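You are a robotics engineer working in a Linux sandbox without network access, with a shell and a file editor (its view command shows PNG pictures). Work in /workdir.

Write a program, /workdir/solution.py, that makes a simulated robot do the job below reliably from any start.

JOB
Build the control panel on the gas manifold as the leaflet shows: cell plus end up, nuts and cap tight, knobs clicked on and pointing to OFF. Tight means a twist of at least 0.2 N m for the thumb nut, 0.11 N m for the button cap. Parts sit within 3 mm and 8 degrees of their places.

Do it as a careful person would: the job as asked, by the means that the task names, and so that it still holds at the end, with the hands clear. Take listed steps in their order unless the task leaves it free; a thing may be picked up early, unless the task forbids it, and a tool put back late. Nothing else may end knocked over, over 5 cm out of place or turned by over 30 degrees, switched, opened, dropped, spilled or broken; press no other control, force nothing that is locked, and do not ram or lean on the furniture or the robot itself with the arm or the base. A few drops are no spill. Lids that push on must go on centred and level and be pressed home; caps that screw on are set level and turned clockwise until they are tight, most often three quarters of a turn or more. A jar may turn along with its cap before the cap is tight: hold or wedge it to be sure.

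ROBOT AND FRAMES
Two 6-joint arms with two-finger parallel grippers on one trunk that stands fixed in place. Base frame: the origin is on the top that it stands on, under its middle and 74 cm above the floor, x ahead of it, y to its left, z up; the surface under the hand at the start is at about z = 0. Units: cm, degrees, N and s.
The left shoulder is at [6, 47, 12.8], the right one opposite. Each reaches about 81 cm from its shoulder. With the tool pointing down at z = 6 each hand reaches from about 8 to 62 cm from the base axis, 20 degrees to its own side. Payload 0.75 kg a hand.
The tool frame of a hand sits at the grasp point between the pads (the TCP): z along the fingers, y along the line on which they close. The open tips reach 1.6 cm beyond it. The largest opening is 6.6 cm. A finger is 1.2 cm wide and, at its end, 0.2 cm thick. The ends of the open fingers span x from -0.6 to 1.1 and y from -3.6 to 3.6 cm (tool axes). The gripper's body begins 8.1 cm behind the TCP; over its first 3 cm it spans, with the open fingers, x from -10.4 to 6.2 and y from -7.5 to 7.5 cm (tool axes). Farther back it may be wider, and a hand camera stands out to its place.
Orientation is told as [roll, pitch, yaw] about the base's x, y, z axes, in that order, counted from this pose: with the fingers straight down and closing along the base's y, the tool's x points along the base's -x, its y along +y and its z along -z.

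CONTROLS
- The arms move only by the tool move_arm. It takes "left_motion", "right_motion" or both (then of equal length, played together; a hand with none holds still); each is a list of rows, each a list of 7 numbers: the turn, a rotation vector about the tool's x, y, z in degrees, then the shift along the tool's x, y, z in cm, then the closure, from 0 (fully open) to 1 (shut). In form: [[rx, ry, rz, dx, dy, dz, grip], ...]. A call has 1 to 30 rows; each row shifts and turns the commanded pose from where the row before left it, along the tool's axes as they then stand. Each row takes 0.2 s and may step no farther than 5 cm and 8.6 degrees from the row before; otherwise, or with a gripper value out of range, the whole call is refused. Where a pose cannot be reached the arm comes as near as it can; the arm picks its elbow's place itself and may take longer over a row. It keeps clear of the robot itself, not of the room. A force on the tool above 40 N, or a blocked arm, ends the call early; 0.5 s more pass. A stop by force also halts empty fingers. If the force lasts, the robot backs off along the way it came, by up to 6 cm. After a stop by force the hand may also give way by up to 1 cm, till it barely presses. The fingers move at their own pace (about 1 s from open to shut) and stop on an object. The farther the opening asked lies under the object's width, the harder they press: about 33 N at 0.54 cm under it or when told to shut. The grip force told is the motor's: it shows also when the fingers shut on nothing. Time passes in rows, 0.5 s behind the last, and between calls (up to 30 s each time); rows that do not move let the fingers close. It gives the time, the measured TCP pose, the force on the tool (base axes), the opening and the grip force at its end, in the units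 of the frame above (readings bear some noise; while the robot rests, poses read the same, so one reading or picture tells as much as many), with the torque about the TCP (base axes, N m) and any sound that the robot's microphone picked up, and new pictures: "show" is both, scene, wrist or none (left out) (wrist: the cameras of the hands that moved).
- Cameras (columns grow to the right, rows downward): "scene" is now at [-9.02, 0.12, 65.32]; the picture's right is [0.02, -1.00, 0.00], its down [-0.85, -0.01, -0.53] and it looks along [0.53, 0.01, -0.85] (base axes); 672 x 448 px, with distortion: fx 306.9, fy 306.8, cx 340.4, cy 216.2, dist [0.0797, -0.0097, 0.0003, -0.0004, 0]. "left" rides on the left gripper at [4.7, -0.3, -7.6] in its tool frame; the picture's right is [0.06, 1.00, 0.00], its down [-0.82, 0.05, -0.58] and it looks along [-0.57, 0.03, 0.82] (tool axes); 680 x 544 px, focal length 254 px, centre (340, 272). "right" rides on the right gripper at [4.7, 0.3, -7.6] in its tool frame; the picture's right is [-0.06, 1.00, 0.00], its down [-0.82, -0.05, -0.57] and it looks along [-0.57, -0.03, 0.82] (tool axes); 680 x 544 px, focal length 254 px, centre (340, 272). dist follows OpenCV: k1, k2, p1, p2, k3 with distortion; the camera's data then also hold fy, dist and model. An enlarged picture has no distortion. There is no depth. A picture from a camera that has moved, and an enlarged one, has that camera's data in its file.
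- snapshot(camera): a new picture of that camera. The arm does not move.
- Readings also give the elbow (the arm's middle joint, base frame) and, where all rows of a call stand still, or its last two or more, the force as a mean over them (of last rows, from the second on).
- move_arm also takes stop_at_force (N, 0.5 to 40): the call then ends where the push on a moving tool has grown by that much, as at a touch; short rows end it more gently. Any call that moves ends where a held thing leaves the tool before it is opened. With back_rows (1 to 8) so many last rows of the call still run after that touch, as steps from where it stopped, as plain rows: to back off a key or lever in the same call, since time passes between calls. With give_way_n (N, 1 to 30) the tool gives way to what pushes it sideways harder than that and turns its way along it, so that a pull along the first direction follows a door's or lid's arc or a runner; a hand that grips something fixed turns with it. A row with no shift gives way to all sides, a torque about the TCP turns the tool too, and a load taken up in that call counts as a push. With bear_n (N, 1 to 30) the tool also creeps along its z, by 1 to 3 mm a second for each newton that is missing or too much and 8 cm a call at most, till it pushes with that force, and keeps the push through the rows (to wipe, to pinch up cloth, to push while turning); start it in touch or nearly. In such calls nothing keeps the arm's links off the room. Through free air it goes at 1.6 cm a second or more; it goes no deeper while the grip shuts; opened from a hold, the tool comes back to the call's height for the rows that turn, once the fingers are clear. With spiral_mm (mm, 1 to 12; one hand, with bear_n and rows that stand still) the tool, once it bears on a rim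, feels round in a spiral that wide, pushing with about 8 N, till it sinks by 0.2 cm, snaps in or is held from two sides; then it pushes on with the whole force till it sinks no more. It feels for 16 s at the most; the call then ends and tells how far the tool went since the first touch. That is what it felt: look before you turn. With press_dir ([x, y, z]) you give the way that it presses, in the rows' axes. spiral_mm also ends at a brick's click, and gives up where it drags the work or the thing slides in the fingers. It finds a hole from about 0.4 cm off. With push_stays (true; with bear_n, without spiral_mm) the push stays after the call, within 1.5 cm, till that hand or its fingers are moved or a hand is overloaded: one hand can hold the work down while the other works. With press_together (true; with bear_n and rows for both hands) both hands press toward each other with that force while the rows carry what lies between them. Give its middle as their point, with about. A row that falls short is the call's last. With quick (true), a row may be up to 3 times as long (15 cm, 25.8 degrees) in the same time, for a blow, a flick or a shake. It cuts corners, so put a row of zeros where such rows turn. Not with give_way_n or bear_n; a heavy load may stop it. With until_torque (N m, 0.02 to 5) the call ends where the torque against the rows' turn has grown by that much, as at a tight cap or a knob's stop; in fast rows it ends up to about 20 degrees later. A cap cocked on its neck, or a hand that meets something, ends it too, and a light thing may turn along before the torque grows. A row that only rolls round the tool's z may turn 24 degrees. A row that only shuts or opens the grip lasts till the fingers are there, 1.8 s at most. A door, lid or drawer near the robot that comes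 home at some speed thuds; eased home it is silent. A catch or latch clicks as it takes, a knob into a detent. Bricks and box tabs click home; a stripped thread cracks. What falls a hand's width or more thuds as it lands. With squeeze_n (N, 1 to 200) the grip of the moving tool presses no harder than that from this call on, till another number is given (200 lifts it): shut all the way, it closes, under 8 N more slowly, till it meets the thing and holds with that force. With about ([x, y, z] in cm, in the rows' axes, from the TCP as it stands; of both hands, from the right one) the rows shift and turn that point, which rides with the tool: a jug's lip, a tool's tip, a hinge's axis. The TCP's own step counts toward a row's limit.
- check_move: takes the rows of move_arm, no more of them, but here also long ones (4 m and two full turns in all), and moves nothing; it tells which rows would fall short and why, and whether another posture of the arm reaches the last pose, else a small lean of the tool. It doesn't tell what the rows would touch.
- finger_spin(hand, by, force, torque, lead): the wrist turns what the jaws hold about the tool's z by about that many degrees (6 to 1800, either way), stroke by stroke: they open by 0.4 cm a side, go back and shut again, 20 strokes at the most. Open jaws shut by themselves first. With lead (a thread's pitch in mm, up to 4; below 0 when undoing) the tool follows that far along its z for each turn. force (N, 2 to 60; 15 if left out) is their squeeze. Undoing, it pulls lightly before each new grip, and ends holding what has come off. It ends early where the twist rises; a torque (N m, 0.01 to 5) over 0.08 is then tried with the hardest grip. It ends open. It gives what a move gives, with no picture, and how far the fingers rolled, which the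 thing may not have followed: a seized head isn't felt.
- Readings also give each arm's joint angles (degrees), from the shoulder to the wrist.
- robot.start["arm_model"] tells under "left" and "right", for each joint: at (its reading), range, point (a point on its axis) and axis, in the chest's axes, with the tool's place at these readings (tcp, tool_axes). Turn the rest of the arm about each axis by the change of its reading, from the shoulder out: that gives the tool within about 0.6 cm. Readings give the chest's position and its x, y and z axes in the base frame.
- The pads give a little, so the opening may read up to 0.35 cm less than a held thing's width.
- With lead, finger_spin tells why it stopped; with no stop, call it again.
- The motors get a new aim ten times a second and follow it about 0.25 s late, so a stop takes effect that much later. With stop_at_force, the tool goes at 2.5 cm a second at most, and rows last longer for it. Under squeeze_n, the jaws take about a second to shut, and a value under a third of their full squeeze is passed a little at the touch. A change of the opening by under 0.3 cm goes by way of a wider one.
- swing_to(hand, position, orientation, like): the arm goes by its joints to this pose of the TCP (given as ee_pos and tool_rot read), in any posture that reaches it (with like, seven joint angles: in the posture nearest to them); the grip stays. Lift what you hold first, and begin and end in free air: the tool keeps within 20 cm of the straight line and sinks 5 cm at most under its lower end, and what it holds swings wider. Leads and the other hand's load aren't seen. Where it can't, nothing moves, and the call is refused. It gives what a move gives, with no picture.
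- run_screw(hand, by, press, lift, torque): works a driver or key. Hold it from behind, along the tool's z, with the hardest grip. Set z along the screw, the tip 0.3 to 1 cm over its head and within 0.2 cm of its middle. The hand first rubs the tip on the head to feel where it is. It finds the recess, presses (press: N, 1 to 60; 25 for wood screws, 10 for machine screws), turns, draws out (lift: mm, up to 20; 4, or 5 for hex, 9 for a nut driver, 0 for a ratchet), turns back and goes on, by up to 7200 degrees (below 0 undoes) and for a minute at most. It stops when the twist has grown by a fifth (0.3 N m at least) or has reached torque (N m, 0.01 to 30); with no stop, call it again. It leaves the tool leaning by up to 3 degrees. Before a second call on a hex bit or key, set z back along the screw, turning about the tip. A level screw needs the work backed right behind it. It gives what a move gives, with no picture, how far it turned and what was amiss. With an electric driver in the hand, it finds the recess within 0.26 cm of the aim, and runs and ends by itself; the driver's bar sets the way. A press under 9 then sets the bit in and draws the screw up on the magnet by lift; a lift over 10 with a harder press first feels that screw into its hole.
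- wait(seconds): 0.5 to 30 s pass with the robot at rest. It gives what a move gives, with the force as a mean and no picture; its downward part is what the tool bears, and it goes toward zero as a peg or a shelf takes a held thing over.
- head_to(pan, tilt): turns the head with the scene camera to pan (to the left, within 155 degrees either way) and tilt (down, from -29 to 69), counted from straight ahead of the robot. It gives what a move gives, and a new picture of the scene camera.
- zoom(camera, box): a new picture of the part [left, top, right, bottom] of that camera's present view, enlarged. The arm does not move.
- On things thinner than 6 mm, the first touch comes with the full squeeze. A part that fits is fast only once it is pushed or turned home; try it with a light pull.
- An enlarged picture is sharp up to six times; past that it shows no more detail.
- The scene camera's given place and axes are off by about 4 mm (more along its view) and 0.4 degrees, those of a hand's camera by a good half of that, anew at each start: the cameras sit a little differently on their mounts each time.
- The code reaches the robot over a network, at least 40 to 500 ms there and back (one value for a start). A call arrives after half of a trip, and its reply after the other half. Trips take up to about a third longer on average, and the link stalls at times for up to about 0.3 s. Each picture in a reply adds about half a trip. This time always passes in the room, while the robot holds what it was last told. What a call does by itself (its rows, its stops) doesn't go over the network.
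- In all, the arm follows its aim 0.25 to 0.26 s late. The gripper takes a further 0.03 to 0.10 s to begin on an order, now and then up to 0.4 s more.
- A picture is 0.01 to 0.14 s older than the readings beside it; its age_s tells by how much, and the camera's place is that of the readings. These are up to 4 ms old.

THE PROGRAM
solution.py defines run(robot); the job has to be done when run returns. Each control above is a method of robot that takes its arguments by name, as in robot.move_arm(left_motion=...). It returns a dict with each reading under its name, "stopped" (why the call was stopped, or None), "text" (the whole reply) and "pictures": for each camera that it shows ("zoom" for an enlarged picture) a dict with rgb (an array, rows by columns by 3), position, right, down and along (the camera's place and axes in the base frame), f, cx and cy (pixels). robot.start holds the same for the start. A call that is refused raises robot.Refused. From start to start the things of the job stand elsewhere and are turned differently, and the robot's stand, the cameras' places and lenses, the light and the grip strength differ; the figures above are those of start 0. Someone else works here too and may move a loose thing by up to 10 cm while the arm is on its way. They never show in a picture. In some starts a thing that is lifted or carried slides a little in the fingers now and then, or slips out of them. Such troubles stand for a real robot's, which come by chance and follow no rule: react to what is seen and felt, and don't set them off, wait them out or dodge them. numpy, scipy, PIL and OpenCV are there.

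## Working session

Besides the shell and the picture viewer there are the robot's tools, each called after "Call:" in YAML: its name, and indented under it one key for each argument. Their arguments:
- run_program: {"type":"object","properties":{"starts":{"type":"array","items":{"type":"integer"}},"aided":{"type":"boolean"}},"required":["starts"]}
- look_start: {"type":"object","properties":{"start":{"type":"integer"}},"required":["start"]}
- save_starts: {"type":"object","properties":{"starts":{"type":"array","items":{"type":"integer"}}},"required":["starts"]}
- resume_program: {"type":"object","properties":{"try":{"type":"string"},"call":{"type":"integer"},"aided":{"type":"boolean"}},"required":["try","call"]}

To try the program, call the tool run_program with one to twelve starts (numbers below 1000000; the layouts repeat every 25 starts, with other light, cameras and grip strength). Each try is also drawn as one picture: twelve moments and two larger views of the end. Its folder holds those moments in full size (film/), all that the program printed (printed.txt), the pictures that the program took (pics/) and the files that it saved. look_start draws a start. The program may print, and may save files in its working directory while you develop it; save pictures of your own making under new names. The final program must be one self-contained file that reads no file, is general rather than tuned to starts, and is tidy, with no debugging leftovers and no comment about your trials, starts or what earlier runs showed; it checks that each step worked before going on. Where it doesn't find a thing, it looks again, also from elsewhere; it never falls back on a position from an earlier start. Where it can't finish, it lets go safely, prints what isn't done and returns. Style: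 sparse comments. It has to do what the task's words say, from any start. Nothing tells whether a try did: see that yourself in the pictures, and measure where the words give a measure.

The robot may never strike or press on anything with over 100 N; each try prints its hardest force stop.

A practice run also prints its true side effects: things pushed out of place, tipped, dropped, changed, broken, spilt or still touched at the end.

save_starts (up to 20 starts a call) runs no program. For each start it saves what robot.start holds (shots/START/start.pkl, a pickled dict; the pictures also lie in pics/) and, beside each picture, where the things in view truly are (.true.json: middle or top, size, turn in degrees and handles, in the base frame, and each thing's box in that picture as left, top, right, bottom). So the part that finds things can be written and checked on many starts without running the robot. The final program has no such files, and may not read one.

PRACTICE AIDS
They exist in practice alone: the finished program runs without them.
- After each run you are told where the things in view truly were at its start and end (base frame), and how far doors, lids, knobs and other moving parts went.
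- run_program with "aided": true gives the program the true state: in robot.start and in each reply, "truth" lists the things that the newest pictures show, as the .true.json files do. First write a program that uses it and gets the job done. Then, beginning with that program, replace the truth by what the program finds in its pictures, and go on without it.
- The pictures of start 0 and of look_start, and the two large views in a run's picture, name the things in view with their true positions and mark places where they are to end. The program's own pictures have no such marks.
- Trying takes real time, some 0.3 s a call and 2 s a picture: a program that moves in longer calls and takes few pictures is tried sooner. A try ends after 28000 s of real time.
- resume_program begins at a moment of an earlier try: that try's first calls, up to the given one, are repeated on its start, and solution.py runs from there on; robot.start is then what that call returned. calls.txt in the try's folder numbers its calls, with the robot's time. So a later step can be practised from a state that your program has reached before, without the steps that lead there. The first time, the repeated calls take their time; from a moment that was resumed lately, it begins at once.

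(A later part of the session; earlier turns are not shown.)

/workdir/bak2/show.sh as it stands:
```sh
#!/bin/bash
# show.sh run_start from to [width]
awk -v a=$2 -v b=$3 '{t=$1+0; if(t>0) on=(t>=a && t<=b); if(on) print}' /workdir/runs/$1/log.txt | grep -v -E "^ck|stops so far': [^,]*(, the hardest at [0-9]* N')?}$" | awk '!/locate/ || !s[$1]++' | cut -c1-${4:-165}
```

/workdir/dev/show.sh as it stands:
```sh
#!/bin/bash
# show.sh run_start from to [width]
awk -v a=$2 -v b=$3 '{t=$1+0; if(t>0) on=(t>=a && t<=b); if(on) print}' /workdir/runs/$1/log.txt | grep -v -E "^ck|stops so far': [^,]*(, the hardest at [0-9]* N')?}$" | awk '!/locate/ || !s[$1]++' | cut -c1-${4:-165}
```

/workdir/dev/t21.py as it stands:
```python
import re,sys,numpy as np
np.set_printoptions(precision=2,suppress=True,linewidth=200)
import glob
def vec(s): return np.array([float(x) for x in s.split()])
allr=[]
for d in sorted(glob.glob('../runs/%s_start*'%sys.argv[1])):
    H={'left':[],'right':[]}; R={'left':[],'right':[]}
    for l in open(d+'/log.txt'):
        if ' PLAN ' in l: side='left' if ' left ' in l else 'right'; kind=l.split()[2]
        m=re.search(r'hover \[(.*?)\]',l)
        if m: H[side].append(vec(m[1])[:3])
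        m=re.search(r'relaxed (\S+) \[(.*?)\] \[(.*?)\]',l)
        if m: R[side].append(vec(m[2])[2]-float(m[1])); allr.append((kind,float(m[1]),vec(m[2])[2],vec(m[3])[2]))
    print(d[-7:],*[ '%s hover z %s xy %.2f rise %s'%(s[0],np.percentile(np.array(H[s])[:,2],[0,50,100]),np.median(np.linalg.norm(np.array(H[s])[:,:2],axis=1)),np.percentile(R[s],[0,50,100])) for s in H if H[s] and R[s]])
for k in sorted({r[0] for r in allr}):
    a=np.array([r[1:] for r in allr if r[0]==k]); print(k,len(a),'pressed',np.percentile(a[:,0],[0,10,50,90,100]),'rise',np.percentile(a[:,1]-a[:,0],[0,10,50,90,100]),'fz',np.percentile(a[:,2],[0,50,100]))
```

Call:
run_program:
  starts: [16,7,9,6,25,27,28,29,30,33,35,36]

```text
start 16: the program ran to its end; ended at 1903 s after 1043 calls; force stops 0; side effects: none; picture: runs/025_start16/film.png
truly, at the start (base frame, cm): panel fascia middle [29.4, 3.3, 0.9], turned -98.0 degrees; gas valve middle [48.3, -15.0, 2.6], turned 116.0 degrees; dial ring middle [9.0, 24.5, 0.6], turned -16.0 degrees; gas valve middle [13.5, -23.1, 2.6], turned -114.0 degrees; dial ring middle [32.7, 39.9, 0.6], turned 53.0 degrees; gas valve middle [67.7, -23.7, 2.6], turned 179.0 degrees; dial ring middle [63.1, 31.7, 0.6], turned -104.0 degrees; gas valve middle [46.5, -39.9, 2.6], turned -30.0 degrees; dial ring middle [18.0, 26.2, 0.6], turned -58.0 degrees; igniter cell middle [34.3, -40.7, 2.5], turned 70.0 degrees; valve knob middle [45.1, 37.4, 1.3], turned -100.0 degrees; valve knob middle [17.2, 16.1, 1.3], turned 46.0 degrees; valve knob middle [51.4, 26.5, 1.3], turned -137.0 degrees; valve knob middle [48.6, 3.7, 1.3], turned -23.0 degrees; thumb nut middle [20.1, -33.1, 0.9], turned 164.0 degrees; thumb nut middle [48.5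, -7.5, 0.9], turned 157.0 degrees
truly, at the end (base frame, cm): panel fascia middle [40.2, -0.1, 4.5], turned -90.0 degrees; gas valve middle [40.9, 6.8, 4.7], turned -91.0 degrees; dial ring middle [40.3, 13.6, 6.0], turned 16.0 degrees; dial ring middle [40.2, 0.0, 6.0], turned 20.0 degrees; dial ring middle [40.2, -6.9, 6.0], turned -135.0 degrees; dial ring middle [40.2, 6.9, 6.0], turned -55.0 degrees; valve knob middle [40.2, 13.6, 7.3], turned -90.0 degrees; valve knob middle [40.2, -6.8, 7.3], turned -90.0 degrees; valve knob middle [40.2, 0.0, 7.3], turned -89.0 degrees; valve knob middle [40.2, 6.8, 7.3], turned -89.0 degrees; thumb nut middle [40.2, 18.5, 6.3], turned -66.0 degrees; thumb nut middle [40.2, -18.9, 6.3], turned -68.0 degrees; button cap middle [40.2, -13.5, 7.0], turned -88.0 degrees
Setback: the thumb nut is not where it was.
Setback: the thumb nut has slid in the hand.
Setback: the cell does not go in.
The panel is built.

start 7: the program ran to its end; ended at 1550 s after 934 calls; force stops 0; side effects: none; picture: runs/025_start7/film.png
truly, at the start (base frame, cm): panel fascia middle [17.5, -1.4, 0.9], turned -82.0 degrees; gas valve middle [47.9, 0.5, 2.6], turned 115.0 degrees; dial ring middle [51.2, 47.9, 0.6], turned -135.0 degrees; gas valve middle [30.3, -5.4, 2.6], turned 11.0 degrees; dial ring middle [57.9, 21.9, 0.6], turned 40.0 degrees; gas valve middle [30.1, -41.8, 2.6], turned 136.0 degrees; dial ring middle [17.7, 26.8, 0.6], turned -134.0 degrees; gas valve middle [49.2, -18.4, 2.6], turned -85.0 degrees; dial ring middle [29.3, 21.0, 0.6], turned -115.0 degrees; igniter cell middle [36.0, 3.6, 2.5], turned 110.0 degrees; valve knob middle [36.0, 31.8, 1.3], turned 18.0 degrees; valve knob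 middle [19.4, 36.7, 1.3], turned 22.0 degrees; valve knob middle [51.2, 30.8, 1.3], turned -124.0 degrees; valve knob middle [28.1, 33.1, 1.3], turned -51.0 degrees; thumb nut middle [39.5, -43.2, 0.9], turned 70.0 degrees; thumb nut middle [28.7, -12.7, 0.9], turned -18.0 degrees
truly, at the end (base frame, cm): panel fascia middle [40.1, -0.2, 4.5], turned -90.0 degrees; gas valve middle [40.8, 13.6, 4.7], turned -90.0 degrees; dial ring middle [40.2, -6.9, 6.0], turned -47.0 degrees; gas valve middle [40.8, 6.8, 4.7], turned -90.0 degrees; dial ring middle [40.1, -0.1, 6.0], turned 7.0 degrees; gas valve middle [40.8, -6.8, 4.7], turned -88.0 degrees; dial ring middle [40.2, 6.8, 6.0], turned -135.0 degrees; gas valve middle [40.8, 0.0, 4.7], turned -90.0 degrees; dial ring middle [40.1, 13.6, 6.0], turned -117.0 degrees; igniter cell middle [40.2, -13.5, 4.7], turned 142.0 degrees; valve knob middle [40.1, -6.9, 7.3], turned -89.0 degrees; valve knob middle [40.1, 6.8, 7.3], turned -89.0 degrees; valve knob middle [40.1, 0.0, 7.3], turned -91.0 degrees; valve knob middle [40.1, 13.6, 7.3], turned -89.0 degrees; thumb nut middle [40.2, -18.9, 6.3], turned -165.0 degrees; thumb nut middle [40.2, 18.5, 6.3], turned 75.0 degrees
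Setback: the valve did not stay where it was put.
Setback: stopped in row 6 (right hand): the force on the tool changed by as much as was asked; the commanded pose now lies on the row's line, as far along as the tool got.
Setback: right hand out of reach, approached as far as the arm can.
Setback: right hand out of reach, approached as far as the arm can.
The panel is built.

start 9: the program ran to its end; ended at 1470 s after 1002 calls; force stops 0; side effects: none; picture: runs/025_start9/film.png
truly, at the start (base frame, cm): panel fascia middle [14.0, -5.7, 0.9], turned 91.0 degrees; gas valve middle [23.8, -21.0, 2.6], turned 18.0 degrees; dial ring middle [29.9, 18.6, 0.6], turned 133.0 degrees; gas valve middle [55.6, -35.5, 2.6], turned -96.0 degrees; dial ring middle [31.8, 35.3, 0.6], turned -107.0 degrees; gas valve middle [47.6, -11.6, 2.6], turned -70.0 degrees; dial ring middle [62.9, 37.1, 0.6], turned -109.0 degrees; gas valve middle [55.8, -40.4, 2.6], turned 85.0 degrees; dial ring middle [48.3, 25.4, 0.6], turned 67.0 degrees; igniter cell middle [49.3, -16.9, 2.5], turned -11.0 degrees; valve knob middle [50.7, 1.0, 1.3], turned 85.0 degrees; valve knob middle [47.2, 7.7, 1.3], turned -165.0 degrees; valve knob middle [37.5, 24.8, 1.3], turned -4.0 degrees; valve knob middle [43.9, 43.1, 1.3], turned 120.0 degrees; thumb nut middle [28.4, -1.7, 0.9], turned -16.0 degrees; thumb nut middle [27.7, -10.9, 0.9], turned 142.0 degrees
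truly, at the end (base frame, cm): panel fascia middle [40.1, -0.1, 4.5], turned -90.0 degrees; gas valve middle [40.8, 6.8, 4.7], turned -90.0 degrees; dial ring middle [40.1, 13.5, 6.0], turned 131.0 degrees; gas valve middle [40.8, 0.0, 4.7], turned -90.0 degrees; dial ring middle [40.2, 0.0, 6.0], turned -135.0 degrees; gas valve middle [40.8, -6.9, 4.7], turned -90.0 degrees; dial ring middle [40.1, -6.8, 6.0], turned 103.0 degrees; gas valve middle [40.8, 13.6, 4.7], turned -89.0 degrees; dial ring middle [40.1, 6.7, 6.0], turned 35.0 degrees; igniter cell middle [40.2, -13.5, 4.7], turned -7.0 degrees; valve knob middle [40.1, -6.9, 7.3], turned -90.0 degrees; valve knob middle [40.1, 13.6, 7.3], turned -91.0 degrees; valve knob middle [40.1, 6.8, 7.3], turned -88.0 degrees; valve knob middle [40.1, 0.0, 7.3], turned -90.0 degrees; thumb nut middle [40.2, 18.5, 6.3], turned 134.0 degrees; thumb nut middle [40.2, -18.9, 6.3], turned -129.0 degrees
Setback: stopped in row 8 (left hand): the held thing left the tool; the commanded pose is now the measured one.
Setback: the grip missed the thumb nut.
The panel is built.

start 6: the program ran to its end; ended at 1422 s after 891 calls; force stops 0; side effects: none; picture: runs/025_start6/film.png
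truly, at the start (base frame, cm): panel fascia middle [25.8, 2.8, 0.9], turned -89.0 degrees; gas valve middle [6.4, -28.9, 2.6], turned 117.0 degrees; dial ring middle [13.1, 31.5, 0.6], turned 99.0 degrees; gas valve middle [43.6, -5.4, 2.6], turned 66.0 degrees; dial ring middle [42.5, 27.2, 0.6], turned -116.0 degrees; gas valve middle [35.9, -39.3, 2.6], turned -117.0 degrees; dial ring middle [44.5, 10.3, 0.6], turned 114.0 degrees; gas valve middle [24.5, -35.5, 1.9], turned -15.0 degrees; dial ring middle [30.8, 31.1, 0.6], turned 51.0 degrees; igniter cell middle [12.2, -6.8, 2.5], turned -146.0 degrees; valve knob middle [45.3, 35.8, 1.3], turned -109.0 degrees; valve knob middle [47.1, 49.0, 1.3], turned 105.0 degrees; valve knob middle [14.6, 22.8, 1.3], turned 126.0 degrees; valve knob middle [54.3, 39.5, 1.3], turned -111.0 degrees; thumb nut middle [51.4, -27.1, 0.9], turned 113.0 degrees; thumb nut middle [37.7, -21.3, 0.9], turned 33.0 degrees
truly, at the end (base frame, cm): panel fascia middle [35.2, 4.8, 4.5], turned -90.0 degrees; dial ring middle [35.1, 18.5, 6.0], turned 159.0 degrees; dial ring middle [35.2, -1.8, 6.0], turned -175.0 degrees; dial ring middle [35.1, 11.8, 6.0], turned 114.0 degrees; dial ring middle [35.2, 4.9, 6.0], turned 20.0 degrees; valve knob middle [35.2, 18.5, 7.3], turned -90.0 degrees; valve knob middle [35.2, -1.8, 7.3], turned -90.0 degrees; valve knob middle [35.2, 4.9, 7.3], turned -90.0 degrees; valve knob middle [35.2, 11.8, 7.3], turned -90.0 degrees; thumb nut middle [35.2, 23.5, 6.3], turned -87.0 degrees; thumb nut middle [35.2, -13.9, 6.3], turned 122.0 degrees; button cap middle [35.2, -8.5, 7.0], turned 35.0 degrees; valves carton middle [65.2, -39.2, 6.0], turned -91.0 degrees
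The panel is built.

start 25: the program ran to its end; ended at 2479 s after 1537 calls; force stops 0; side effects: none; picture: runs/025_start25/film.png
truly, at the start (base frame, cm): panel fascia middle [14.6, -3.3, 0.9], turned -97.0 degrees; gas valve middle [29.7, -10.2, 2.6], turned 29.0 degrees; dial ring middle [48.1, -1.5, 0.6], turned -49.0 degrees; gas valve middle [45.7, -28.6, 2.6], turned -113.0 degrees; dial ring middle [28.7, 38.8, 0.6], turned 140.0 degrees; gas valve middle [48.4, -10.0, 2.6], turned -171.0 degrees; dial ring middle [59.1, 33.2, 0.6], turned -121.0 degrees; gas valve middle [42.1, -38.2, 2.6], turned -78.0 degrees; dial ring middle [17.1, 22.0, 0.6], turned 159.0 degrees; igniter cell middle [52.5, -39.4, 2.5], turned 121.0 degrees; valve knob middle [48.1, 19.9, 1.3], turned -12.0 degrees; valve knob middle [45.3, 45.2, 1.3], turned -44.0 degrees; valve knob middle [46.7, 33.0, 1.3], turned 67.0 degrees; valve knob middle [35.0, 26.2, 1.3], turned -170.0 degrees; thumb nut middle [48.4, -16.6, 0.9], turned 50.0 degrees; thumb nut middle [30.5, -44.3, 0.9], turned -135.0 degrees
truly, at the end (base frame, cm): panel fascia middle [40.2, -0.1, 4.5], turned -90.0 degrees; gas valve middle [40.9, 13.6, 4.7], turned -92.0 degrees; dial ring middle [40.2, -6.9, 6.0], turned -105.0 degrees; gas valve middle [41.0, 0.0, 4.7], turned -90.0 degrees; dial ring middle [40.2, 13.6, 6.0], turned 108.0 degrees; dial ring middle [40.3, 0.1, 6.0], turned -92.0 degrees; dial ring middle [40.1, 6.8, 6.0], turned -171.0 degrees; valve knob middle [40.2, 6.8, 7.3], turned -89.0 degrees; valve knob middle [40.2, 13.6, 7.3], turned -90.0 degrees; valve knob middle [40.3, 0.0, 7.3], turned -89.0 degrees; valve knob middle [40.3, -6.9, 7.3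], turned -89.0 degrees; thumb nut middle [40.2, 18.5, 6.3], turned -157.0 degrees; thumb nut middle [40.2, -18.9, 6.3], turned -43.0 degrees; button cap middle [40.2, -13.5, 7.0], turned -128.0 degrees
Setback: stopped in row 11 (left hand): the held thing left the tool; the commanded pose is now the measured one.
Setback: the knob does not go in.
Setback: the cell does not go in.
Setback: the cell does not go in.
Setback: the cell does not go in.
Setback: the button cap does not get tight.
Setback: the button cap does not get tight.
Setback: the button cap does not get tight.
The panel is built.

start 27: the program ran to its end; ended at 1380 s after 868 calls; force stops 0; side effects: none; picture: runs/025_start27/film.png
truly, at the start (base frame, cm): panel fascia middle [17.9, 4.8, 0.9], turned -90.0 degrees; gas valve middle [40.4, 11.3, 2.6], turned 53.0 degrees; dial ring middle [39.5, 26.1, 0.6], turned -177.0 degrees; gas valve middle [6.5, -29.3, 2.6], turned -166.0 degrees; dial ring middle [19.0, 43.7, 0.6], turned 134.0 degrees; gas valve middle [24.6, -15.1, 2.6], turned 45.0 degrees; dial ring middle [3.3, 24.9, 0.6], turned 11.0 degrees; gas valve middle [8.4, -16.1, 2.6], turned 171.0 degrees; dial ring middle [44.1, 35.3, 0.6], turned 57.0 degrees; igniter cell middle [32.6, -27.8, 2.5], turned 88.0 degrees; valve knob middle [9.4, 16.2, 1.3], turned 158.0 degrees; valve knob middle [21.9, 52.3, 1.3], turned -128.0 degrees; valve knob middle [32.7, 33.8, 1.3], turned 83.0 degrees; valve knob middle [24.7, 18.1, 1.3], turned -12.0 degrees; thumb nut middle [41.0, -5.8, 0.9], turned -71.0 degrees; thumb nut middle [30.2, -39.5, 0.9], turned 11.0 degrees
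truly, at the end (base frame, cm): panel fascia middle [30.2, 4.9, 4.5], turned -90.0 degrees; gas valve middle [30.9, -1.8, 4.7], turned -90.0 degrees; dial ring middle [30.3, -1.8, 6.0], turned 153.0 degrees; dial ring middle [30.2, 18.5, 6.0], turned 104.0 degrees; gas valve middle [30.9, 11.8, 4.7], turned -90.0 degrees; dial ring middle [30.2, 4.9, 6.0], turned 41.0 degrees; dial ring middle [30.2, 11.8, 6.0], turned 27.0 degrees; igniter cell middle [30.2, -8.4, 4.7], turned 117.0 degrees; valve knob middle [30.2, 11.8, 7.3], turned -90.0 degrees; valve knob middle [30.2, 18.6, 7.3], turned -90.0 degrees; valve knob middle [30.2, 5.0, 7.3], turned -90.0 degrees; valve knob middle [30.2, -1.8, 7.3], turned -89.0 degrees; thumb nut middle [30.2, -13.9, 6.3], turned 23.0 degrees; thumb nut middle [30.2, 23.5, 6.3], turned 168.0 degrees; button cap middle [30.2, -8.5, 7.0], turned 78.0 degrees; valves carton middle [60.2, -39.2, 6.0], turned -91.0 degrees
Setback: the button cap is not where it was.
The panel is built.

start 28: the program ran to its end; ended at 2048 s after 1326 calls; force stops 0; side effects: none; picture: runs/025_start28/film.png
truly, at the start (base frame, cm): panel fascia middle [16.7, -7.2, 0.9], turned -89.0 degrees; gas valve middle [7.1, -26.0, 2.6], turned 1.0 degrees; dial ring middle [40.0, 39.4, 0.6], turned 93.0 degrees; gas valve middle [49.6, -44.8, 2.6], turned -11.0 degrees; dial ring middle [26.4, 34.1, 0.6], turned 13.0 degrees; gas valve middle [34.1, -11.8, 2.6], turned 156.0 degrees; dial ring middle [45.5, 17.6, 0.6], turned -80.0 degrees; gas valve middle [29.7, -47.8, 2.6], turned 113.0 degrees; dial ring middle [12.5, 27.4, 0.6], turned 58.0 degrees; igniter cell middle [38.4, -9.0, 2.5], turned -6.0 degrees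; valve knob middle [11.9, 19.8, 1.3], turned -45.0 degrees; valve knob middle [17.1, 37.4, 1.3], turned 161.0 degrees; valve knob middle [39.3, 31.0, 1.3], turned -169.0 degrees; valve knob middle [54.3, 26.5, 1.3], turned -3.0 degrees; thumb nut middle [38.6, -4.0, 0.9], turned 12.0 degrees; thumb nut middle [39.6, -16.0, 0.9], turned -115.0 degrees
truly, at the end (base frame, cm): panel fascia middle [30.1, -5.1, 4.5], turned -90.0 degrees; dial ring middle [30.3, -12.0, 6.0], turned -177.0 degrees; dial ring middle [30.2, -5.0, 6.0], turned -17.0 degrees; gas valve middle [30.9, 8.6, 4.7], turned -90.0 degrees; dial ring middle [30.2, 8.6, 6.0], turned -139.0 degrees; dial ring middle [30.1, 1.8, 6.0], turned 61.0 degrees; igniter cell middle [30.1, -18.5, 4.7], turned -91.0 degrees; valve knob middle [30.2, -5.0, 7.3], turned -90.0 degrees; valve knob middle [30.2, 8.6, 7.3], turned -91.0 degrees; valve knob middle [30.2, -11.9, 7.3], turned -89.0 degrees; valve knob middle [30.2, 1.8, 7.3], turned -90.0 degrees; thumb nut middle [30.2, 13.5, 6.3], turned 104.0 degrees; thumb nut middle [30.2, -23.9, 6.3], turned -30.0 degrees; button cap middle [30.2, -18.5, 7.0], turned -92.0 degrees; valves carton middle [60.2, -49.2, 6.0], turned -91.0 degrees
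Setback: the button cap does not get tight.
Setback: the button cap does not get tight.
Setback: the button cap does not get tight.
Setback: the button cap does not get tight.
The panel is built.

start 29: the program ran to its end; ended at 1429 s after 929 calls; force stops 0; side effects: none; picture: runs/025_start29/film.png
truly, at the start (base frame, cm): panel fascia middle [18.3, 2.9, 0.9], turned -73.0 degrees; gas valve middle [45.7, -37.0, 2.6], turned 91.0 degrees; dial ring middle [11.0, 29.0, 0.6], turned 61.0 degrees; gas valve middle [18.6, -31.8, 2.6], turned -140.0 degrees; dial ring middle [22.7, 44.6, 0.6], turned 9.0 degrees; gas valve middle [51.8, -35.8, 2.6], turned -1.0 degrees; dial ring middle [44.1, 25.8, 0.6], turned -89.0 degrees; gas valve middle [30.2, -41.8, 2.6], turned 170.0 degrees; dial ring middle [41.2, 47.3, 0.6], turned 171.0 degrees; igniter cell middle [55.6, -43.2, 2.5], turned 88.0 degrees; valve knob middle [47.1, 17.9, 1.3], turned -38.0 degrees; valve knob middle [31.4, 25.7, 1.3], turned -72.0 degrees; valve knob middle [53.2, 43.0, 1.3], turned 115.0 degrees; valve knob middle [48.5, 11.1, 1.3], turned -2.0 degrees; thumb nut middle [48.8, -15.2, 0.9], turned 153.0 degrees; thumb nut middle [48.8, -4.1, 0.9], turned 177.0 degrees
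truly, at the end (base frame, cm): panel fascia middle [40.1, -0.2, 4.5], turned -90.0 degrees; dial ring middle [40.2, 13.5, 6.0], turned 90.0 degrees; dial ring middle [40.2, 6.6, 6.0], turned 9.0 degrees; dial ring middle [40.2, -6.9, 6.0], turned -29.0 degrees; dial ring middle [40.1, -0.1, 6.0], turned 110.0 degrees; igniter cell middle [40.2, -13.5, 4.7], turned 114.0 degrees; valve knob middle [40.3, 6.7, 7.3], turned -88.0 degrees; valve knob middle [40.2, 13.6, 7.3], turned -90.0 degrees; valve knob middle [40.2, -6.9, 7.3], turned -89.0 degrees; valve knob middle [40.2, -0.1, 7.3], turned -93.0 degrees; thumb nut middle [40.2, -18.9, 6.3], turned -117.0 degrees; thumb nut middle [40.2, 18.5, 6.3], turned -45.0 degrees; button cap middle [64.7, -28.9, 1.2], turned 77.0 degrees
Setback: the valve does not sit well in the hand.
Setback: the valve is not where it was.
Setback: the button cap cannot be taken as it seems to lie.
Setback: no button cap can be taken.
Setback: no button cap can be taken.
Setback: no button cap can be taken.
Setback: no button cap can be taken.
Setback: no button cap can be taken.
Setback: no button cap can be taken.
Setback: no button cap can be taken.
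Setback: no button cap can be taken.
Not fitted: 1 x button cap.

start 30: the program ran to its end; ended at 1484 s after 967 calls; force stops 0; side effects: none; picture: runs/025_start30/film.png
truly, at the start (base frame, cm): panel fascia middle [20.8, -6.3, 0.9], turned -95.0 degrees; gas valve middle [21.0, -49.0, 1.2], turned 175.0 degrees; dial ring middle [8.2, 13.5, 0.6], turned 89.0 degrees; gas valve middle [39.3, -30.6, 2.6], turned 8.0 degrees; dial ring middle [35.1, 32.2, 0.6], turned -148.0 degrees; gas valve middle [45.2, -38.7, 2.6], turned 134.0 degrees; dial ring middle [25.6, 38.6, 0.6], turned -141.0 degrees; gas valve middle [54.5, -39.9, 2.6], turned -62.0 degrees; dial ring middle [49.5, 25.9, 0.6], turned 118.0 degrees; igniter cell middle [45.1, 4.3, 2.5], turned 133.0 degrees; valve knob middle [27.9, 27.6, 1.3], turned 179.0 degrees; valve knob middle [52.4, 34.0, 1.3], turned -5.0 degrees; valve knob middle [15.8, 25.7, 1.3], turned 81.0 degrees; valve knob middle [34.8, 23.6, 1.3], turned -152.0 degrees; thumb nut middle [15.7, -37.4, 0.9], turned -100.0 degrees; thumb nut middle [43.3, -6.0, 0.9], turned 129.0 degrees
truly, at the end (base frame, cm): panel fascia middle [35.1, -5.1, 4.5], turned -90.0 degrees; dial ring middle [35.2, -5.0, 6.0], turned 120.0 degrees; dial ring middle [35.1, 8.6, 6.0], turned -175.0 degrees; dial ring middle [35.2, 1.8, 6.0], turned -168.0 degrees; dial ring middle [35.1, -11.8, 6.0], turned 150.0 degrees; valve knob middle [35.2, -5.1, 7.3], turned -84.0 degrees; valve knob middle [35.1, 1.8, 7.3], turned -90.0 degrees; valve knob middle [35.1, -11.9, 7.3], turned -90.0 degrees; valve knob middle [35.1, 8.6, 7.3], turned -89.0 degrees; thumb nut middle [35.2, 13.5, 6.3], turned 99.0 degrees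; thumb nut middle [35.2, -23.9, 6.3], turned -130.0 degrees; button cap middle [35.2, -18.5, 7.0], turned -18.0 degrees; valves carton middle [65.2, -49.2, 6.0], turned -91.0 degrees
Setback: the thumb nut is not where it was.
The panel is built.

start 33: the program ran to its end; ended at 1483 s after 985 calls; force stops 0; side effects: none; picture: runs/025_start33/film.png
truly, at the start (base frame, cm): panel fascia middle [27.9, -0.2, 0.9], turned -90.0 degrees; gas valve middle [17.4, -5.7, 2.6], turned -104.0 degrees; dial ring middle [19.3, 4.3, 0.6], turned 3.0 degrees; gas valve middle [49.0, -10.7, 2.6], turned 134.0 degrees; dial ring middle [34.5, 27.2, 0.6], turned 154.0 degrees; gas valve middle [11.9, -10.0, 2.6], turned 170.0 degrees; dial ring middle [19.9, 12.0, 0.6], turned 76.0 degrees; gas valve middle [21.7, -21.8, 1.2], turned 24.0 degrees; dial ring middle [42.9, 26.8, 0.6], turned -28.0 degrees; igniter cell middle [37.2, -41.6, 2.5], turned -19.0 degrees; valve knob middle [59.3, 35.2, 1.3], turned -46.0 degrees; valve knob middle [52.1, 34.9, 1.3], turned 76.0 degrees; valve knob middle [50.2, 16.9, 1.3], turned -12.0 degrees; valve knob middle [26.4, 31.5, 1.3], turned 123.0 degrees; thumb nut middle [34.8, -13.8, 0.9], turned -116.0 degrees; thumb nut middle [61.3, -25.1, 0.9], turned 168.0 degrees
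truly, at the end (base frame, cm): panel fascia middle [40.1, -0.3, 4.5], turned -90.0 degrees; gas valve middle [40.8, 13.6, 4.7], turned -90.0 degrees; dial ring middle [40.1, 13.5, 6.0], turned 37.0 degrees; dial ring middle [40.1, 0.0, 6.0], turned 148.0 degrees; dial ring middle [40.1, 6.9, 6.0], turned 80.0 degrees; gas valve middle [40.8, 0.0, 4.7], turned -90.0 degrees; dial ring middle [40.2, -6.9, 6.0], turned 26.0 degrees; valve knob middle [40.1, 6.8, 7.3], turned -90.0 degrees; valve knob middle [40.2, -6.9, 7.3], turned -85.0 degrees; valve knob middle [40.1, 13.6, 7.3], turned -89.0 degrees; valve knob middle [40.1, 0.0, 7.3], turned -92.0 degrees; thumb nut middle [40.2, -18.9, 6.3], turned 36.0 degrees; thumb nut middle [40.2, 18.5, 6.3], turned -154.0 degrees; button cap middle [40.2, -13.5, 7.0], turned -77.0 degrees
Setback: stopped in row 11 (right hand): the held thing left the tool; the commanded pose is now the measured one.
Setback: the cell does not go in.
The panel is built.

start 35: the program ran to its end; ended at 1862 s after 1146 calls; force stops 0; side effects: none; picture: runs/025_start35/film.png
truly, at the start (base frame, cm): panel fascia middle [23.8, 1.9, 0.9], turned -86.0 degrees; gas valve middle [32.5, -41.0, 2.6], turned -165.0 degrees; dial ring middle [16.6, 33.7, 0.6], turned 95.0 degrees; gas valve middle [22.5, -39.1, 2.6], turned 175.0 degrees; dial ring middle [43.8, 32.3, 0.6], turned -89.0 degrees; gas valve middle [15.0, -19.3, 2.6], turned -67.0 degrees; dial ring middle [46.9, 1.4, 0.6], turned 172.0 degrees; gas valve middle [37.8, -40.2, 2.6], turned -78.0 degrees; dial ring middle [24.7, 27.4, 0.6], turned -130.0 degrees; igniter cell middle [34.0, -18.8, 2.5], turned 26.0 degrees; valve knob middle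 [49.0, 19.0, 1.3], turned 124.0 degrees; valve knob middle [29.4, 38.9, 1.3], turned -165.0 degrees; valve knob middle [50.8, 42.4, 1.3], turned -22.0 degrees; valve knob middle [56.9, 30.1, 1.3], turned 120.0 degrees; thumb nut middle [47.9, -12.4, 0.9], turned 90.0 degrees; thumb nut middle [48.3, -34.2, 0.9], turned 151.0 degrees
truly, at the end (base frame, cm): panel fascia middle [40.3, -0.3, 4.5], turned -90.0 degrees; dial ring middle [40.2, 13.4, 6.0], turned 64.0 degrees; dial ring middle [40.2, -0.1, 6.0], turned -119.0 degrees; dial ring middle [40.3, -6.9, 6.0], turned 49.0 degrees; dial ring middle [40.1, 6.7, 6.0], turned -130.0 degrees; igniter cell middle [40.3, -13.4, 4.7], turned 62.0 degrees; valve knob middle [40.2, 6.7, 7.3], turned -90.0 degrees; valve knob middle [40.2, 13.5, 7.3], turned -90.0 degrees; valve knob middle [40.2, -6.9, 7.3], turned -90.0 degrees; valve knob middle [40.2, 0.0, 7.3], turned -89.0 degrees; thumb nut middle [40.2, 18.5, 6.3], turned -90.0 degrees; thumb nut middle [40.2, -18.9, 6.3], turned -105.0 degrees; button cap middle [40.2, -13.5, 7.0], turned 43.0 degrees
Setback: stopped in row 26 (right hand): the held thing left the tool; the commanded pose is now the measured one.
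Setback: the valve does not go in.
The panel is built.

start 36: the program ran to its end; ended at 1717 s after 1127 calls; force stops 0; side effects: none; picture: runs/025_start36/film.png
truly, at the start (base frame, cm): panel fascia middle [22.6, 5.5, 0.9], turned -86.0 degrees; gas valve middle [11.6, -2.2, 2.6], turned -135.0 degrees; dial ring middle [36.4, 30.9, 0.6], turned 168.0 degrees; gas valve middle [9.4, -10.6, 2.6], turned -15.0 degrees; dial ring middle [31.3, 38.8, 0.6], turned 25.0 degrees; gas valve middle [45.2, -36.7, 2.6], turned -151.0 degrees; dial ring middle [44.8, 36.9, 0.6], turned -154.0 degrees; gas valve middle [43.0, -11.2, 2.6], turned 106.0 degrees; dial ring middle [10.5, 32.5, 0.6], turned 59.0 degrees; igniter cell middle [7.3, -29.1, 2.5], turned -86.0 degrees; valve knob middle [18.0, 34.1, 1.3], turned 162.0 degrees; valve knob middle [57.7, 37.6, 1.3], turned 6.0 degrees; valve knob middle [43.2, 19.7, 1.3], turned 114.0 degrees; valve knob middle [25.8, 46.2, 1.3], turned -11.0 degrees; thumb nut middle [40.4, -18.0, 0.9], turned 47.0 degrees; thumb nut middle [33.0, -39.3, 0.9], turned -96.0 degrees
truly, at the end (base frame, cm): panel fascia middle [35.3, 4.7, 4.5], turned -90.0 degrees; gas valve middle [35.9, 18.5, 4.7], turned -90.0 degrees; dial ring middle [35.3, 18.5, 6.0], turned -161.0 degrees; dial ring middle [35.2, 4.9, 6.0], turned -1.0 degrees; gas valve middle [36.0, -1.9, 4.7], turned -91.0 degrees; dial ring middle [35.3, -1.8, 6.0], turned 177.0 degrees; gas valve middle [35.9, 11.8, 4.7], turned -89.0 degrees; dial ring middle [35.2, 11.8, 6.0], turned 90.0 degrees; igniter cell middle [35.2, -8.5, 4.7], turned -133.0 degrees; valve knob middle [35.2, 18.5, 7.3], turned -91.0 degrees; valve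 knob middle [35.2, 11.7, 7.3], turned -88.0 degrees; valve knob middle [35.3, -1.9, 7.3], turned -92.0 degrees; valve knob middle [35.2, 4.9, 7.3], turned -89.0 degrees; thumb nut middle [35.2, 23.5, 6.3], turned -97.0 degrees; thumb nut middle [35.2, -13.9, 6.3], turned 24.0 degrees; button cap middle [35.2, -8.5, 7.0], turned -32.0 degrees
Setback: the knob has come unclicked.
Setback: the knob does not go in.
The panel is built.
```

```bash
cd /workdir/dev; grep -c "'pop'" ../runs/025_start*/log.txt | tr '\n' ' ' | sed 's#../runs/025_start##g; s#/log.txt##g'; echo; python3 t21.py 025 | tail -7; grep -h wrench ../runs/025_start*/log.txt | awk '{print $3,$4}' | tr '\n' ';'; echo; ls ../runs/025_start28 | grep -v -E "^n[0-9]|^ck_"
```

```text
16:0 25:0 27:0 28:0 29:0 30:0 33:0 35:0 36:4 6:0 7:0 9:0 
button 18 pressed [-0.32 -0.31  0.2   0.61  0.66] rise [-0.26 -0.02  0.    0.01  0.56] fz [-3.4   1.25 12.1 ]
cell 33 pressed [0.84 0.97 4.27 4.32 4.37] rise [-0.17 -0.05  0.01  0.41  0.47] fz [-2.8 -0.3  8.3]
dial 48 pressed [-0.18 -0.09 -0.03  0.    0.05] rise [-0.01  0.    0.01  0.14  0.34] fz [-1.6 -0.1  7.8]
fascia 14 pressed [-0.17 -0.11  0.03  0.59  0.82] rise [-0.02 -0.01  0.    0.03  0.06] fz [-4.3  1.8  7. ]
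knob 62 pressed [-0.16 -0.05  0.01  1.11   nan] rise [  nan -0.01  0.01  0.04  0.43] fz [-10.8  -1.7   9.9]
thumb 26 pressed [0.37 0.45 0.65 0.8   nan] rise [  nan -0.01  0.01  0.03  0.05] fz [-4.5  0.2  9.6]
valve 51 pressed [-0.28 -0.23 -0.07  0.05   nan] rise [ nan 0.   0.01 0.12 0.2 ] fz [-2.7  1.3  8.4]
42 0.44;27 0.43;27 0.34;42 0.46;27 0.43;24 0.03;24 0.01;24 0.02;24 0.05;24 0.03;24 0.03;24 0.02;24 0.04;24 0.02;24 0.04;24 0.05;24 0.04;24 0.04;24 0.35;33 0.46;57 0.45;15 0.34;69 0.48;24 0.48;24 0.03;24 0.02;24 0.01;24 0.01;24 0.02;24 0.02;24 0.02;24 0.03;24 0.01;24 0.02;24 0.03;24 0.01;24 0.0;24 0.02;24 0.01;24 0.05;24 0.01;24 0.03;24 0.03;24 0.03;18 0.38;24 0.42;51 0.47;36 0.47;33 0.42;27 0.45;48 0.43;24 0.43;18 0.38;51 0.43;48 0.43;24 0.04;27 0.39;30 0.43;57 0.47;15 0.59;75 0.41;51 0.45;18 0.37;21 0.51;21 0.42;24 0.36;33 0.43;24 0.04;48 0.45;12 0.36;
calls.txt
film
film.png
log.txt
pics
printed.txt
solution.py
numpy/lib/_function_base_impl.py:4673: RuntimeWarning: invalid value encountered in multiply
  lerp_interpolation = asanyarray(add(a, diff_b_a * t, out=out))
numpy/lib/_function_base_impl.py:4671: RuntimeWarning: invalid value encountered in subtract
  diff_b_a = subtract(b, a)
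```

```bash
cd /workdir/dev && grep -n "PLAN button" ../runs/025_start28/log.txt | head -1 | cut -d: -f1 > /tmp/n; tail -n +$(cat /tmp/n) ../runs/025_start28/log.txt | grep -v -E "^ck|LOOSE|scene|site| look |hand|locate" | cut -c1-150 | head -70
```

```text
1278.2     PLAN button cap right [ 38.65 -44.69   1.17] 1.0 -> None cost 0.5 width 3.15 lean 0
1291.7     grip [-0.02 -0.11 -0.09] 3.03 33.3 [ 0.6 -0.2  0.6]
1306.5     hover [-0.17  0.08  0.28  0.07  0.21 -0.02] [0.2 0.5 0.7]
1314.2     lowered [ 0.05  0.11  0.56  0.23 -0.3   0.07] [-0.5 -0.4  9.3] 6
1314.2     inserted button cap [0.04 0.11 0.57 0.05 0.37 0.1 ] []
1315.8     relaxed 0.57 [0.07 0.13 0.55 0.05 0.28 0.1 ] [-0.5  1.  12.1]
1319.2     stroke 0 -43 -0.01 True [ 0.47 -0.22  1.72] 2.97
1332.6     wrench 24 0.03 []
1336.7     stroke 1 149 0.05 False [ 0.04 -0.16  1.45] 3.09
1347.5     stroke 2 149 0.05 False [0.04 0.02 1.26] 3.12
1361.7     stroke 3 149 0.08 False [ 0.05 -0.05  1.46] 3.09
1373.4     stroke 4 149 0.05 True [ 0.06 -0.04  1.42] 3.03
1385.1     wrench 24 0.02 []
1388.4     stroke 5 149 0.02 True [ 0.04 -0.1   1.29] 3.0
1400.1     wrench 24 0.01 []
1403.4     stroke 6 149 -0.02 True [ 0.07 -0.1   1.29] 3.06
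1415.3     wrench 24 0.01 []
1419.0     stroke 7 149 0.02 True [ 0.07 -0.22  1.27] 3.09
1430.7     wrench 24 0.02 []
1430.7     TROUBLE the button cap does not get tight
1463.9     PLAN button cap right [ 30.79 -17.82   6.68] 1.0 -> None cost 0.9 width 3.15 lean 1
1483.3     grip [ 0.05 -0.02 -0.04] 3.03 32.8 [ 3.2  1.7 -0.4]
1485.4     lowered [ 0.12  0.12 -0.26  0.81 -0.15 -0.3 ] [-3.  -6.4 16.8] 2
1485.4     inserted button cap [-0.02 -0.01 -0.28  0.11  0.62 -0.31] []
1487.1     relaxed -0.28 [-0.02 -0.02 -0.29  0.18  0.55 -0.21] [ 0.2  0.1 11.5]
1492.0     stroke 0 141 0.0 True [-0.04 -0.31  0.86] 2.97
1506.6     wrench 24 0.02 []
1510.7     stroke 1 127 0.01 True [-0.01 -0.23  1.57] 3.06
1526.5     wrench 24 0.02 []
1529.8     stroke 2 149 -0.01 False [-0.05 -0.17  1.57] 3.06
1542.5     stroke 3 149 0.03 False [-0.01 -0.    1.53] 3.03
1554.6     stroke 4 149 -0.05 True [ 0.03 -0.01  1.53] 3.06
1566.5     wrench 24 0.03 []
1570.2     stroke 5 149 0.07 True [ 0.01 -0.21  1.54] 3.0
1582.3     wrench 24 0.01 []
1585.2     stroke 6 77 -0.01 True [ 0.09 -0.29  1.54] 3.03
1597.2     wrench 24 0.02 []
1601.3     stroke 7 149 0.02 True [ 0.03 -0.28  1.52] 3.09
1616.2     wrench 24 0.03 []
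1616.2     TROUBLE the button cap does not get tight
1649.2     PLAN button cap right [ 30.84 -17.82   6.67] 1.0 -> None cost 1.7 width 3.15 lean 2
1663.6     grip [ 0.04 -0.05  0.05] 3.09 32.7 [-0.3  1.   5.7]
1664.6     lowered [-0.03  0.03 -0.25 -0.96  1.6   0.  ] [-1.8 -3.3 13.4] 1
1664.6     inserted button cap [-0.04  0.04 -0.3  -0.16  1.76  0.  ] []
1666.4     relaxed -0.3 [-0.04  0.02 -0.31 -0.25  1.76  0.  ] [-2.  -1.5  3.3]
1670.7     stroke 0 118 -0.01 True [ 0.07 -0.2   1.03] 3.09
1685.4     wrench 24 0.01 []
1688.6     stroke 1 149 -0.0 False [-0.01 -0.06  1.38] 3.09
1703.9     stroke 2 149 -0.01 False [-0.04 -0.04  1.54] 3.09
1714.5     stroke 3 149 -0.01 False [-0.01 -0.07  1.45] 3.12
1726.2     stroke 4 149 -0.0 True [-0.03 -0.05  1.38] 3.15
1737.9     wrench 24 0.0 []
1741.5     stroke 5 149 0.06 True [ 0.02 -0.29  1.33] 3.09
1753.2     wrench 24 0.02 []
1756.5     stroke 6 149 0.01 True [ 0.02 -0.21  1.31] 3.06
1768.2     wrench 24 0.01 []
1771.8     stroke 7 149 0.04 True [ 0.04 -0.13  1.3 ] 3.06
1787.9     wrench 24 0.05 []
1787.9     TROUBLE the button cap does not get tight
1820.7     PLAN button cap right [ 30.8  -17.85   6.69] 1.0 -> None cost 2.4 width 3.15 lean 0
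1834.0     grip [-0.03  0.08 -0.04] 3.09 32.9 [-0.2 -0.3  2.2]
1835.1     lowered [ 0.   -0.07 -0.26 -0.16  0.1   0.  ] [-1.2 -0.3  6.8] 1
1835.1     inserted button cap [ 0.03 -0.04 -0.31  0.19 -0.11 -0.01] []
1836.8     relaxed -0.31 [ 0.04 -0.05 -0.32  0.1  -0.21 -0.11] [ 0.4 -0.1  2.1]
1839.0     stroke 0 150 0.0 False [-0.06 -0.06  0.95] 3.09
1851.0     stroke 1 149 0.02 False [-0.04 -0.04  1.46] 3.09
1862.9     stroke 2 150 0.01 False [-0.08 -0.03  1.65] 3.09
1874.6     stroke 3 149 0.0 False [-0.02 -0.06  1.45] 3.15
1885.8     stroke 4 150 -0.02 True [-0.07 -0.06  1.41] 3.09
1897.6     wrench 24 0.01 []
```

```bash
cd /workdir/dev && ./show.sh 025_start28 1935 2050 150 | grep -v -E "LOOSE|scene"; ./show.sh 025_start28 1230 1320 150 | grep -v -E "LOOSE|scene"; ./show.sh 025_start28 1430 1490 150 | grep -v -E "LOOSE"
```

```text
1944.1     wrench 24 0.03 []
1944.1     TROUBLE the button cap does not get tight
1970.1 #200 locate button cap 1.97 [ 30.78 -17.87   7.17] [ 0. -0.  1.] 5.99
1977.3     PLAN button cap right [ 30.78 -17.87   7.17] 1.0 -> None cost 3.1 width 3.15 lean 0
1986.4 #204 look button cap 1.85 [-0.09 -0.05 -0.06 -0.    0.   -0.18]
1989.5 #205 look button cap 1.83 [-0.03 -0.03 -0.05  0.    0.    0.65]
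1993.0     grip [ 0.04 -0.08  0.04] 3.09 33.3 [-1.2 -1.7  6.7]
1993.0     lowered [-0.06 -0.06  0.23 -0.07 -0.28  0.  ] [-1.2 -1.7  6.7] 0
1993.0 #206 hand 0.98 [-0.04  0.01  0.06  0.05 -0.91  0.01] 3.09
1993.0     inserted button cap [-0.09 -0.04  0.17  0.61  0.33 -0.01] []
1994.5     relaxed 0.17 [-0.09 -0.03  0.17  0.68  0.4  -0.01] [0.9 0.3 1.7]
1998.4     stroke 0 149 0.06 False [-0.04 -0.21  1.41] 3.09
2010.6     stroke 1 150 0.03 False [0.01 0.04 1.29] 3.09
2020.0     stroke 2 29 -0.22 True [-0.1  -0.15  1.19] 3.06
2032.0     wrench 18 0.38 []
2037.8 #207 site 0.64 [-0.1   0.04 -0.21  0.2   0.06 -0.13]
2037.8 #208 fitted button cap 0.92 [ 0.07 -0.02  0.04  0.15  0.26 -0.  ]
END []
2047.6 #209 end
1231.0     relaxed 4.31 [ 0.07  0.04  4.3  -0.61  0.56 -0.05] [-0.3  0.5  8.3]
1234.8 #162 hand 0.91 [ 0.01 -0.01  0.02  0.06  0.26 -0.01] 1.26
1234.8 #163 site 0.63 [ 0.05  0.05  0.02 -0.   -0.12  0.1 ]
1240.1 #164 hand 0.92 [ 0.06  0.01  0.02 -0.13  0.77  0.04] 1.26
1240.1     hover [-0.05 -0.05  0.01  0.47 -0.58 -0.04] [0.1 0.3 0.9]
1244.8     lowered [ 0.19  0.14  4.23 -0.25  0.37  0.01] [ 0.6  0.6 14.7] 4
1244.8 #165 hand 0.93 [ 0.03 -0.01 -0.04  0.11  0.29 -0.03] 1.26
1244.8     inserted cell [ 0.18  0.11  4.27 -0.53  0.49  0.04] []
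1246.5     relaxed 4.27 [ 0.18  0.12  4.27 -0.47  0.56  0.14] [-1.6 -0.5  4.2]
1250.2 #166 hand 0.93 [-0.01 -0.    0.01  0.02 -0.04 -0.01] 1.26
1250.2 #167 site 0.56 [ 0.07  0.02 -0.03  0.03  0.03  0.02]
1255.6 #168 hand 0.93 [ 0.06  0.01 -0.   -0.13  0.76  0.05] 1.26
1255.6     hover [-0.06  0.01  0.04  0.62 -0.6   0.11] [1.1 0.8 0.8]
1272.9     lowered [-0.13 -0.06  0.83 -0.61  0.9   0.16] [-1.6 -1.8  2. ] 16
1272.9 #169 hand 0.91 [-0.03 -0.02 -0.01  0.21 -0.32 -0.09] 1.26
1272.9     inserted cell [-0.09 -0.05  0.84 -0.53  0.52  0.24] []
1274.2     relaxed 0.84 [-0.09 -0.07  0.8  -0.54  0.65  0.34] [-1.4 -0.6  1.1]
1278.2 #170 site 0.59 [-0.02 -0.04 -0.06 -0.01 -0.16  0.07]
1278.2 #171 fitted cell 0.79 [ 0.02 -0.04  0.28  0.73 -0.27  0.  ]
1278.2     PLAN button cap right [ 38.65 -44.69   1.17] 1.0 -> None cost 0.5 width 3.15 lean 0
1282.3 #172 look button cap 1.78 [ 0.11  0.48 -0.19  0.   -0.   -0.  ]
1285.7 #173 look button cap 1.81 [-0.03 -0.01 -0.03 -0.   -0.   -0.  ]
1291.7     grip [-0.02 -0.11 -0.09] 3.03 33.3 [ 0.6 -0.2  0.6]
1293.2 #174 hand 0.97 [-0.05  0.01  0.05 -0.01 -0.91 -0.01] 3.03
1301.4 #175 hand 0.97 [-0.01 -0.    0.   -0.04 -0.16 -0.  ] 3.03
1301.4 #176 site 0.58 [-0.07 -0.03  0.01  0.16 -0.    0.1 ]
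1306.5 #177 hand 0.97 [ 0.    0.   -0.   -0.03  0.    0.  ] 3.03
1306.5     hover [-0.17  0.08  0.28  0.07  0.21 -0.02] [0.2 0.5 0.7]
1314.2     lowered [ 0.05  0.11  0.56  0.23 -0.3   0.07] [-0.5 -0.4  9.3] 6
1314.2 #178 hand 0.97 [-0.    0.   -0.01 -0.18 -0.68 -0.03] 3.03
1314.2     inserted button cap [0.04 0.11 0.57 0.05 0.37 0.1 ] []
1315.8     relaxed 0.57 [0.07 0.13 0.55 0.05 0.28 0.1 ] [-0.5  1.  12.1]
1319.2     stroke 0 -43 -0.01 True [ 0.47 -0.22  1.72] 2.97
1430.7     wrench 24 0.02 []
1430.7     TROUBLE the button cap does not get tight
1457.0 #179 locate button cap 2.01 [ 30.79 -17.82   6.68] [-0.    0.01  1.  ] 5.49
1463.9 #182 scene
1463.9     PLAN button cap right [ 30.79 -17.82   6.68] 1.0 -> None cost 0.9 width 3.15 lean 1
1471.2 #183 look button cap 1.86 [-0.02 -0.07 -0.09 -0.   -0.   -0.42]
1474.2 #184 look button cap 1.89 [-0.01 -0.02  0.01 -0.   -0.   -0.28]
1483.3     grip [ 0.05 -0.02 -0.04] 3.03 32.8 [ 3.2  1.7 -0.4]
1485.4     lowered [ 0.12  0.12 -0.26  0.81 -0.15 -0.3 ] [-3.  -6.4 16.8] 2
1485.4 #185 hand 0.98 [ 0.19  0.01  0.01 -0.06  1.05  0.02] 3.03
1485.4     inserted button cap [-0.02 -0.01 -0.28  0.11  0.62 -0.31] []
1487.1     relaxed -0.28 [-0.02 -0.02 -0.29  0.18  0.55 -0.21] [ 0.2  0.1 11.5]
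```

```bash
cd /workdir/dev && for s in 16 7 9 6 25 27 30 33 35 36; do echo "== $s"; grep -n "PLAN button" ../runs/025_start$s/log.txt | head -1 | cut -d: -f1 > /tmp/n; tail -n +$(cat /tmp/n) ../runs/025_start$s/log.txt | grep -E "relaxed|stroke|wrench|fitted" | awk '/stroke/{printf "%s(%s z%s) ", $4, $5, $(NF-1); next} {printf "| %s ", substr($0,8,60)}' | tr -s ' ' | cut -c1-900; echo; done
```

```text
== 16
| relaxed 0.23 [-0.01 -0.08 0.24 0.28 0.56 0.1 ] [5.7 149(0.02 z1.59]) 149(0.05 z1.48]) -3(-0.1 z1.49]) | wrench 27 0.34 [] | #205 fitted button cap 0.92 [-0. -0.1 0.06 0.43 -0.11 - 

== 7
| relaxed 0.24 [-0.04 -0.05 0.25 0.12 0.58 -0.06] [-0.7 149(-0.01 z1.44]) 149(-0.0 z1.27]) 43(-0.16 z1.46]) | wrench 24 0.36 [] | #182 fitted button cap 0.92 [ 0.09 -0.06 0.05 0.54 -0.2 

== 9
| relaxed 0.55 [-0.18 -0.14 0.56 -0.31 1.14 -0.11] [-3.5 149(-0.01 z2.05]) 149(-0.03 z1.17]) 149(0.04 z1.73]) -27(-0.17 z1.31]) | wrench 12 0.36 [] | #183 fitted button cap 0.92 [ 0.09 -0.15 0.06 0.59 0.44 - 

== 6
| relaxed 0.66 [-0.1 0.01 0.4 1.62 -0.72 -0.02] [2.8 150(0.06 z1.31]) 150(0.02 z1.31]) 7(-0.17 z1.21]) | wrench 18 0.37 [] | #169 fitted button cap 0.91 [-0.02 -0.11 0.02 0.64 0.11 - 

== 25
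| relaxed 0.64 [-0.18 0.11 1.2 -0.62 0.06 0.12] [-1.3 150(-0.0 z2.54]) -109(0.0 z0.91]) | wrench 24 0.03 [] 148(0.03 z]) 149(0.01 z1.42]) 149(0.02 z1.34]) | wrench 24 0.01 [] 149(0.02 z1.28]) | wrench 24 0.02 [] 149(0.03 z1.83]) | wrench 24 0.05 [] 149(-0.03 z1.24]) | wrench 24 0.03 [] | relaxed -0.31 [-0.1 -0.05 -0.31 -0.02 0.15 0. ] [-1. 150(-0.03 z0.84]) 150(0.02 z1.56]) 149(0.02 z1.54]) 149(0.03 z1.41]) 150(0.02 z1.73]) | wrench 24 0.03 [] 149(0.09 z1.56]) | wrench 24 0.02 [] 149(0.04 z1.47]) | wrench 24 0.04 [] 150(0.02 z1.41]) | wrench 24 0.02 [] | relaxed -0.32 [-0.01 -0.05 -0.33 0.48 -0.05 -0.01] [0. 149(0.04 z0.78]) 150(-0.02 z1.53]) 150(0.01 z1.35]) 150(-0.0 z1.32]) 150(-0.0 z1.19]) | wrench 24 0.04 [] 150(0.02 z1.75]) | wrench 24 0.05 [] 150(0.01 z1.49]) | wrench 24 0.04 [] 150(0.04 z1.33]) | wrench 24 0.04 [] | relaxed -0.13 [-0. -0.03 -0.13 0.89 -0.1 -0.12] [1.4 95(-0.15 z1.

== 27
| relaxed 0.6 [ 0.07 0.16 0.58 0.1 0.14 -0.29] [-0.4 149(0.02 z1.84]) 150(-0.0 z]) 149(0.06 z1.43]) -33(-0.16 z1.54]) | wrench 15 0.34 [] | #165 fitted button cap 0.92 [-0.02 -0.03 -0.05 0.05 0.22 - 

== 30
| relaxed 0.14 [-0.07 -0.03 0.15 0.02 0.98 -0.17] [-1.5 150(0.05 z1.23]) 149(0.04 z1.57]) 2(-0.14 z1.47]) | wrench 27 0.45 [] | #178 fitted button cap 0.92 [ 0.06 -0.13 0.03 0.56 0.03 - 

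== 33
| relaxed 0.16 [-0.1 -0.02 0.17 0.14 0.42 0.16] [6.4 149(0.04 z1.24]) 149(0.02 z1.47]) -7(-0.16 z1.32]) | wrench 18 0.38 [] | #192 fitted button cap 0.89 [ 0.03 -0.08 0.05 0.17 0.24 - 

== 35
| relaxed 0.55 [ 0.05 0.11 0.56 -0.07 -0.07 0.28] [-1.6 149(0.0 z1.82]) 149(-0.02 z1.43]) 149(0.04 z1.67]) 149(0.01 z1.29]) 149(0.04 z1.45]) | wrench 24 0.04 [] -11(-0.17 z1.57]) | wrench 27 0.39 [] | #211 fitted button cap 0.94 [-0.01 0.01 -0.16 0.3 -0.44 - 

== 36
| relaxed 0.54 [ 0.04 -0. 0.52 -0.37 0.03 -0.46] [1.9 150(-0.0 z1.48]) 150(0.02 z]) 150(0.01 z1.32]) -32(-0.17 z1.35]) | wrench 15 0.59 [] | #219 fitted button cap 0.95 [-0.07 -0.11 0.05 0.55 0.14 - 
```

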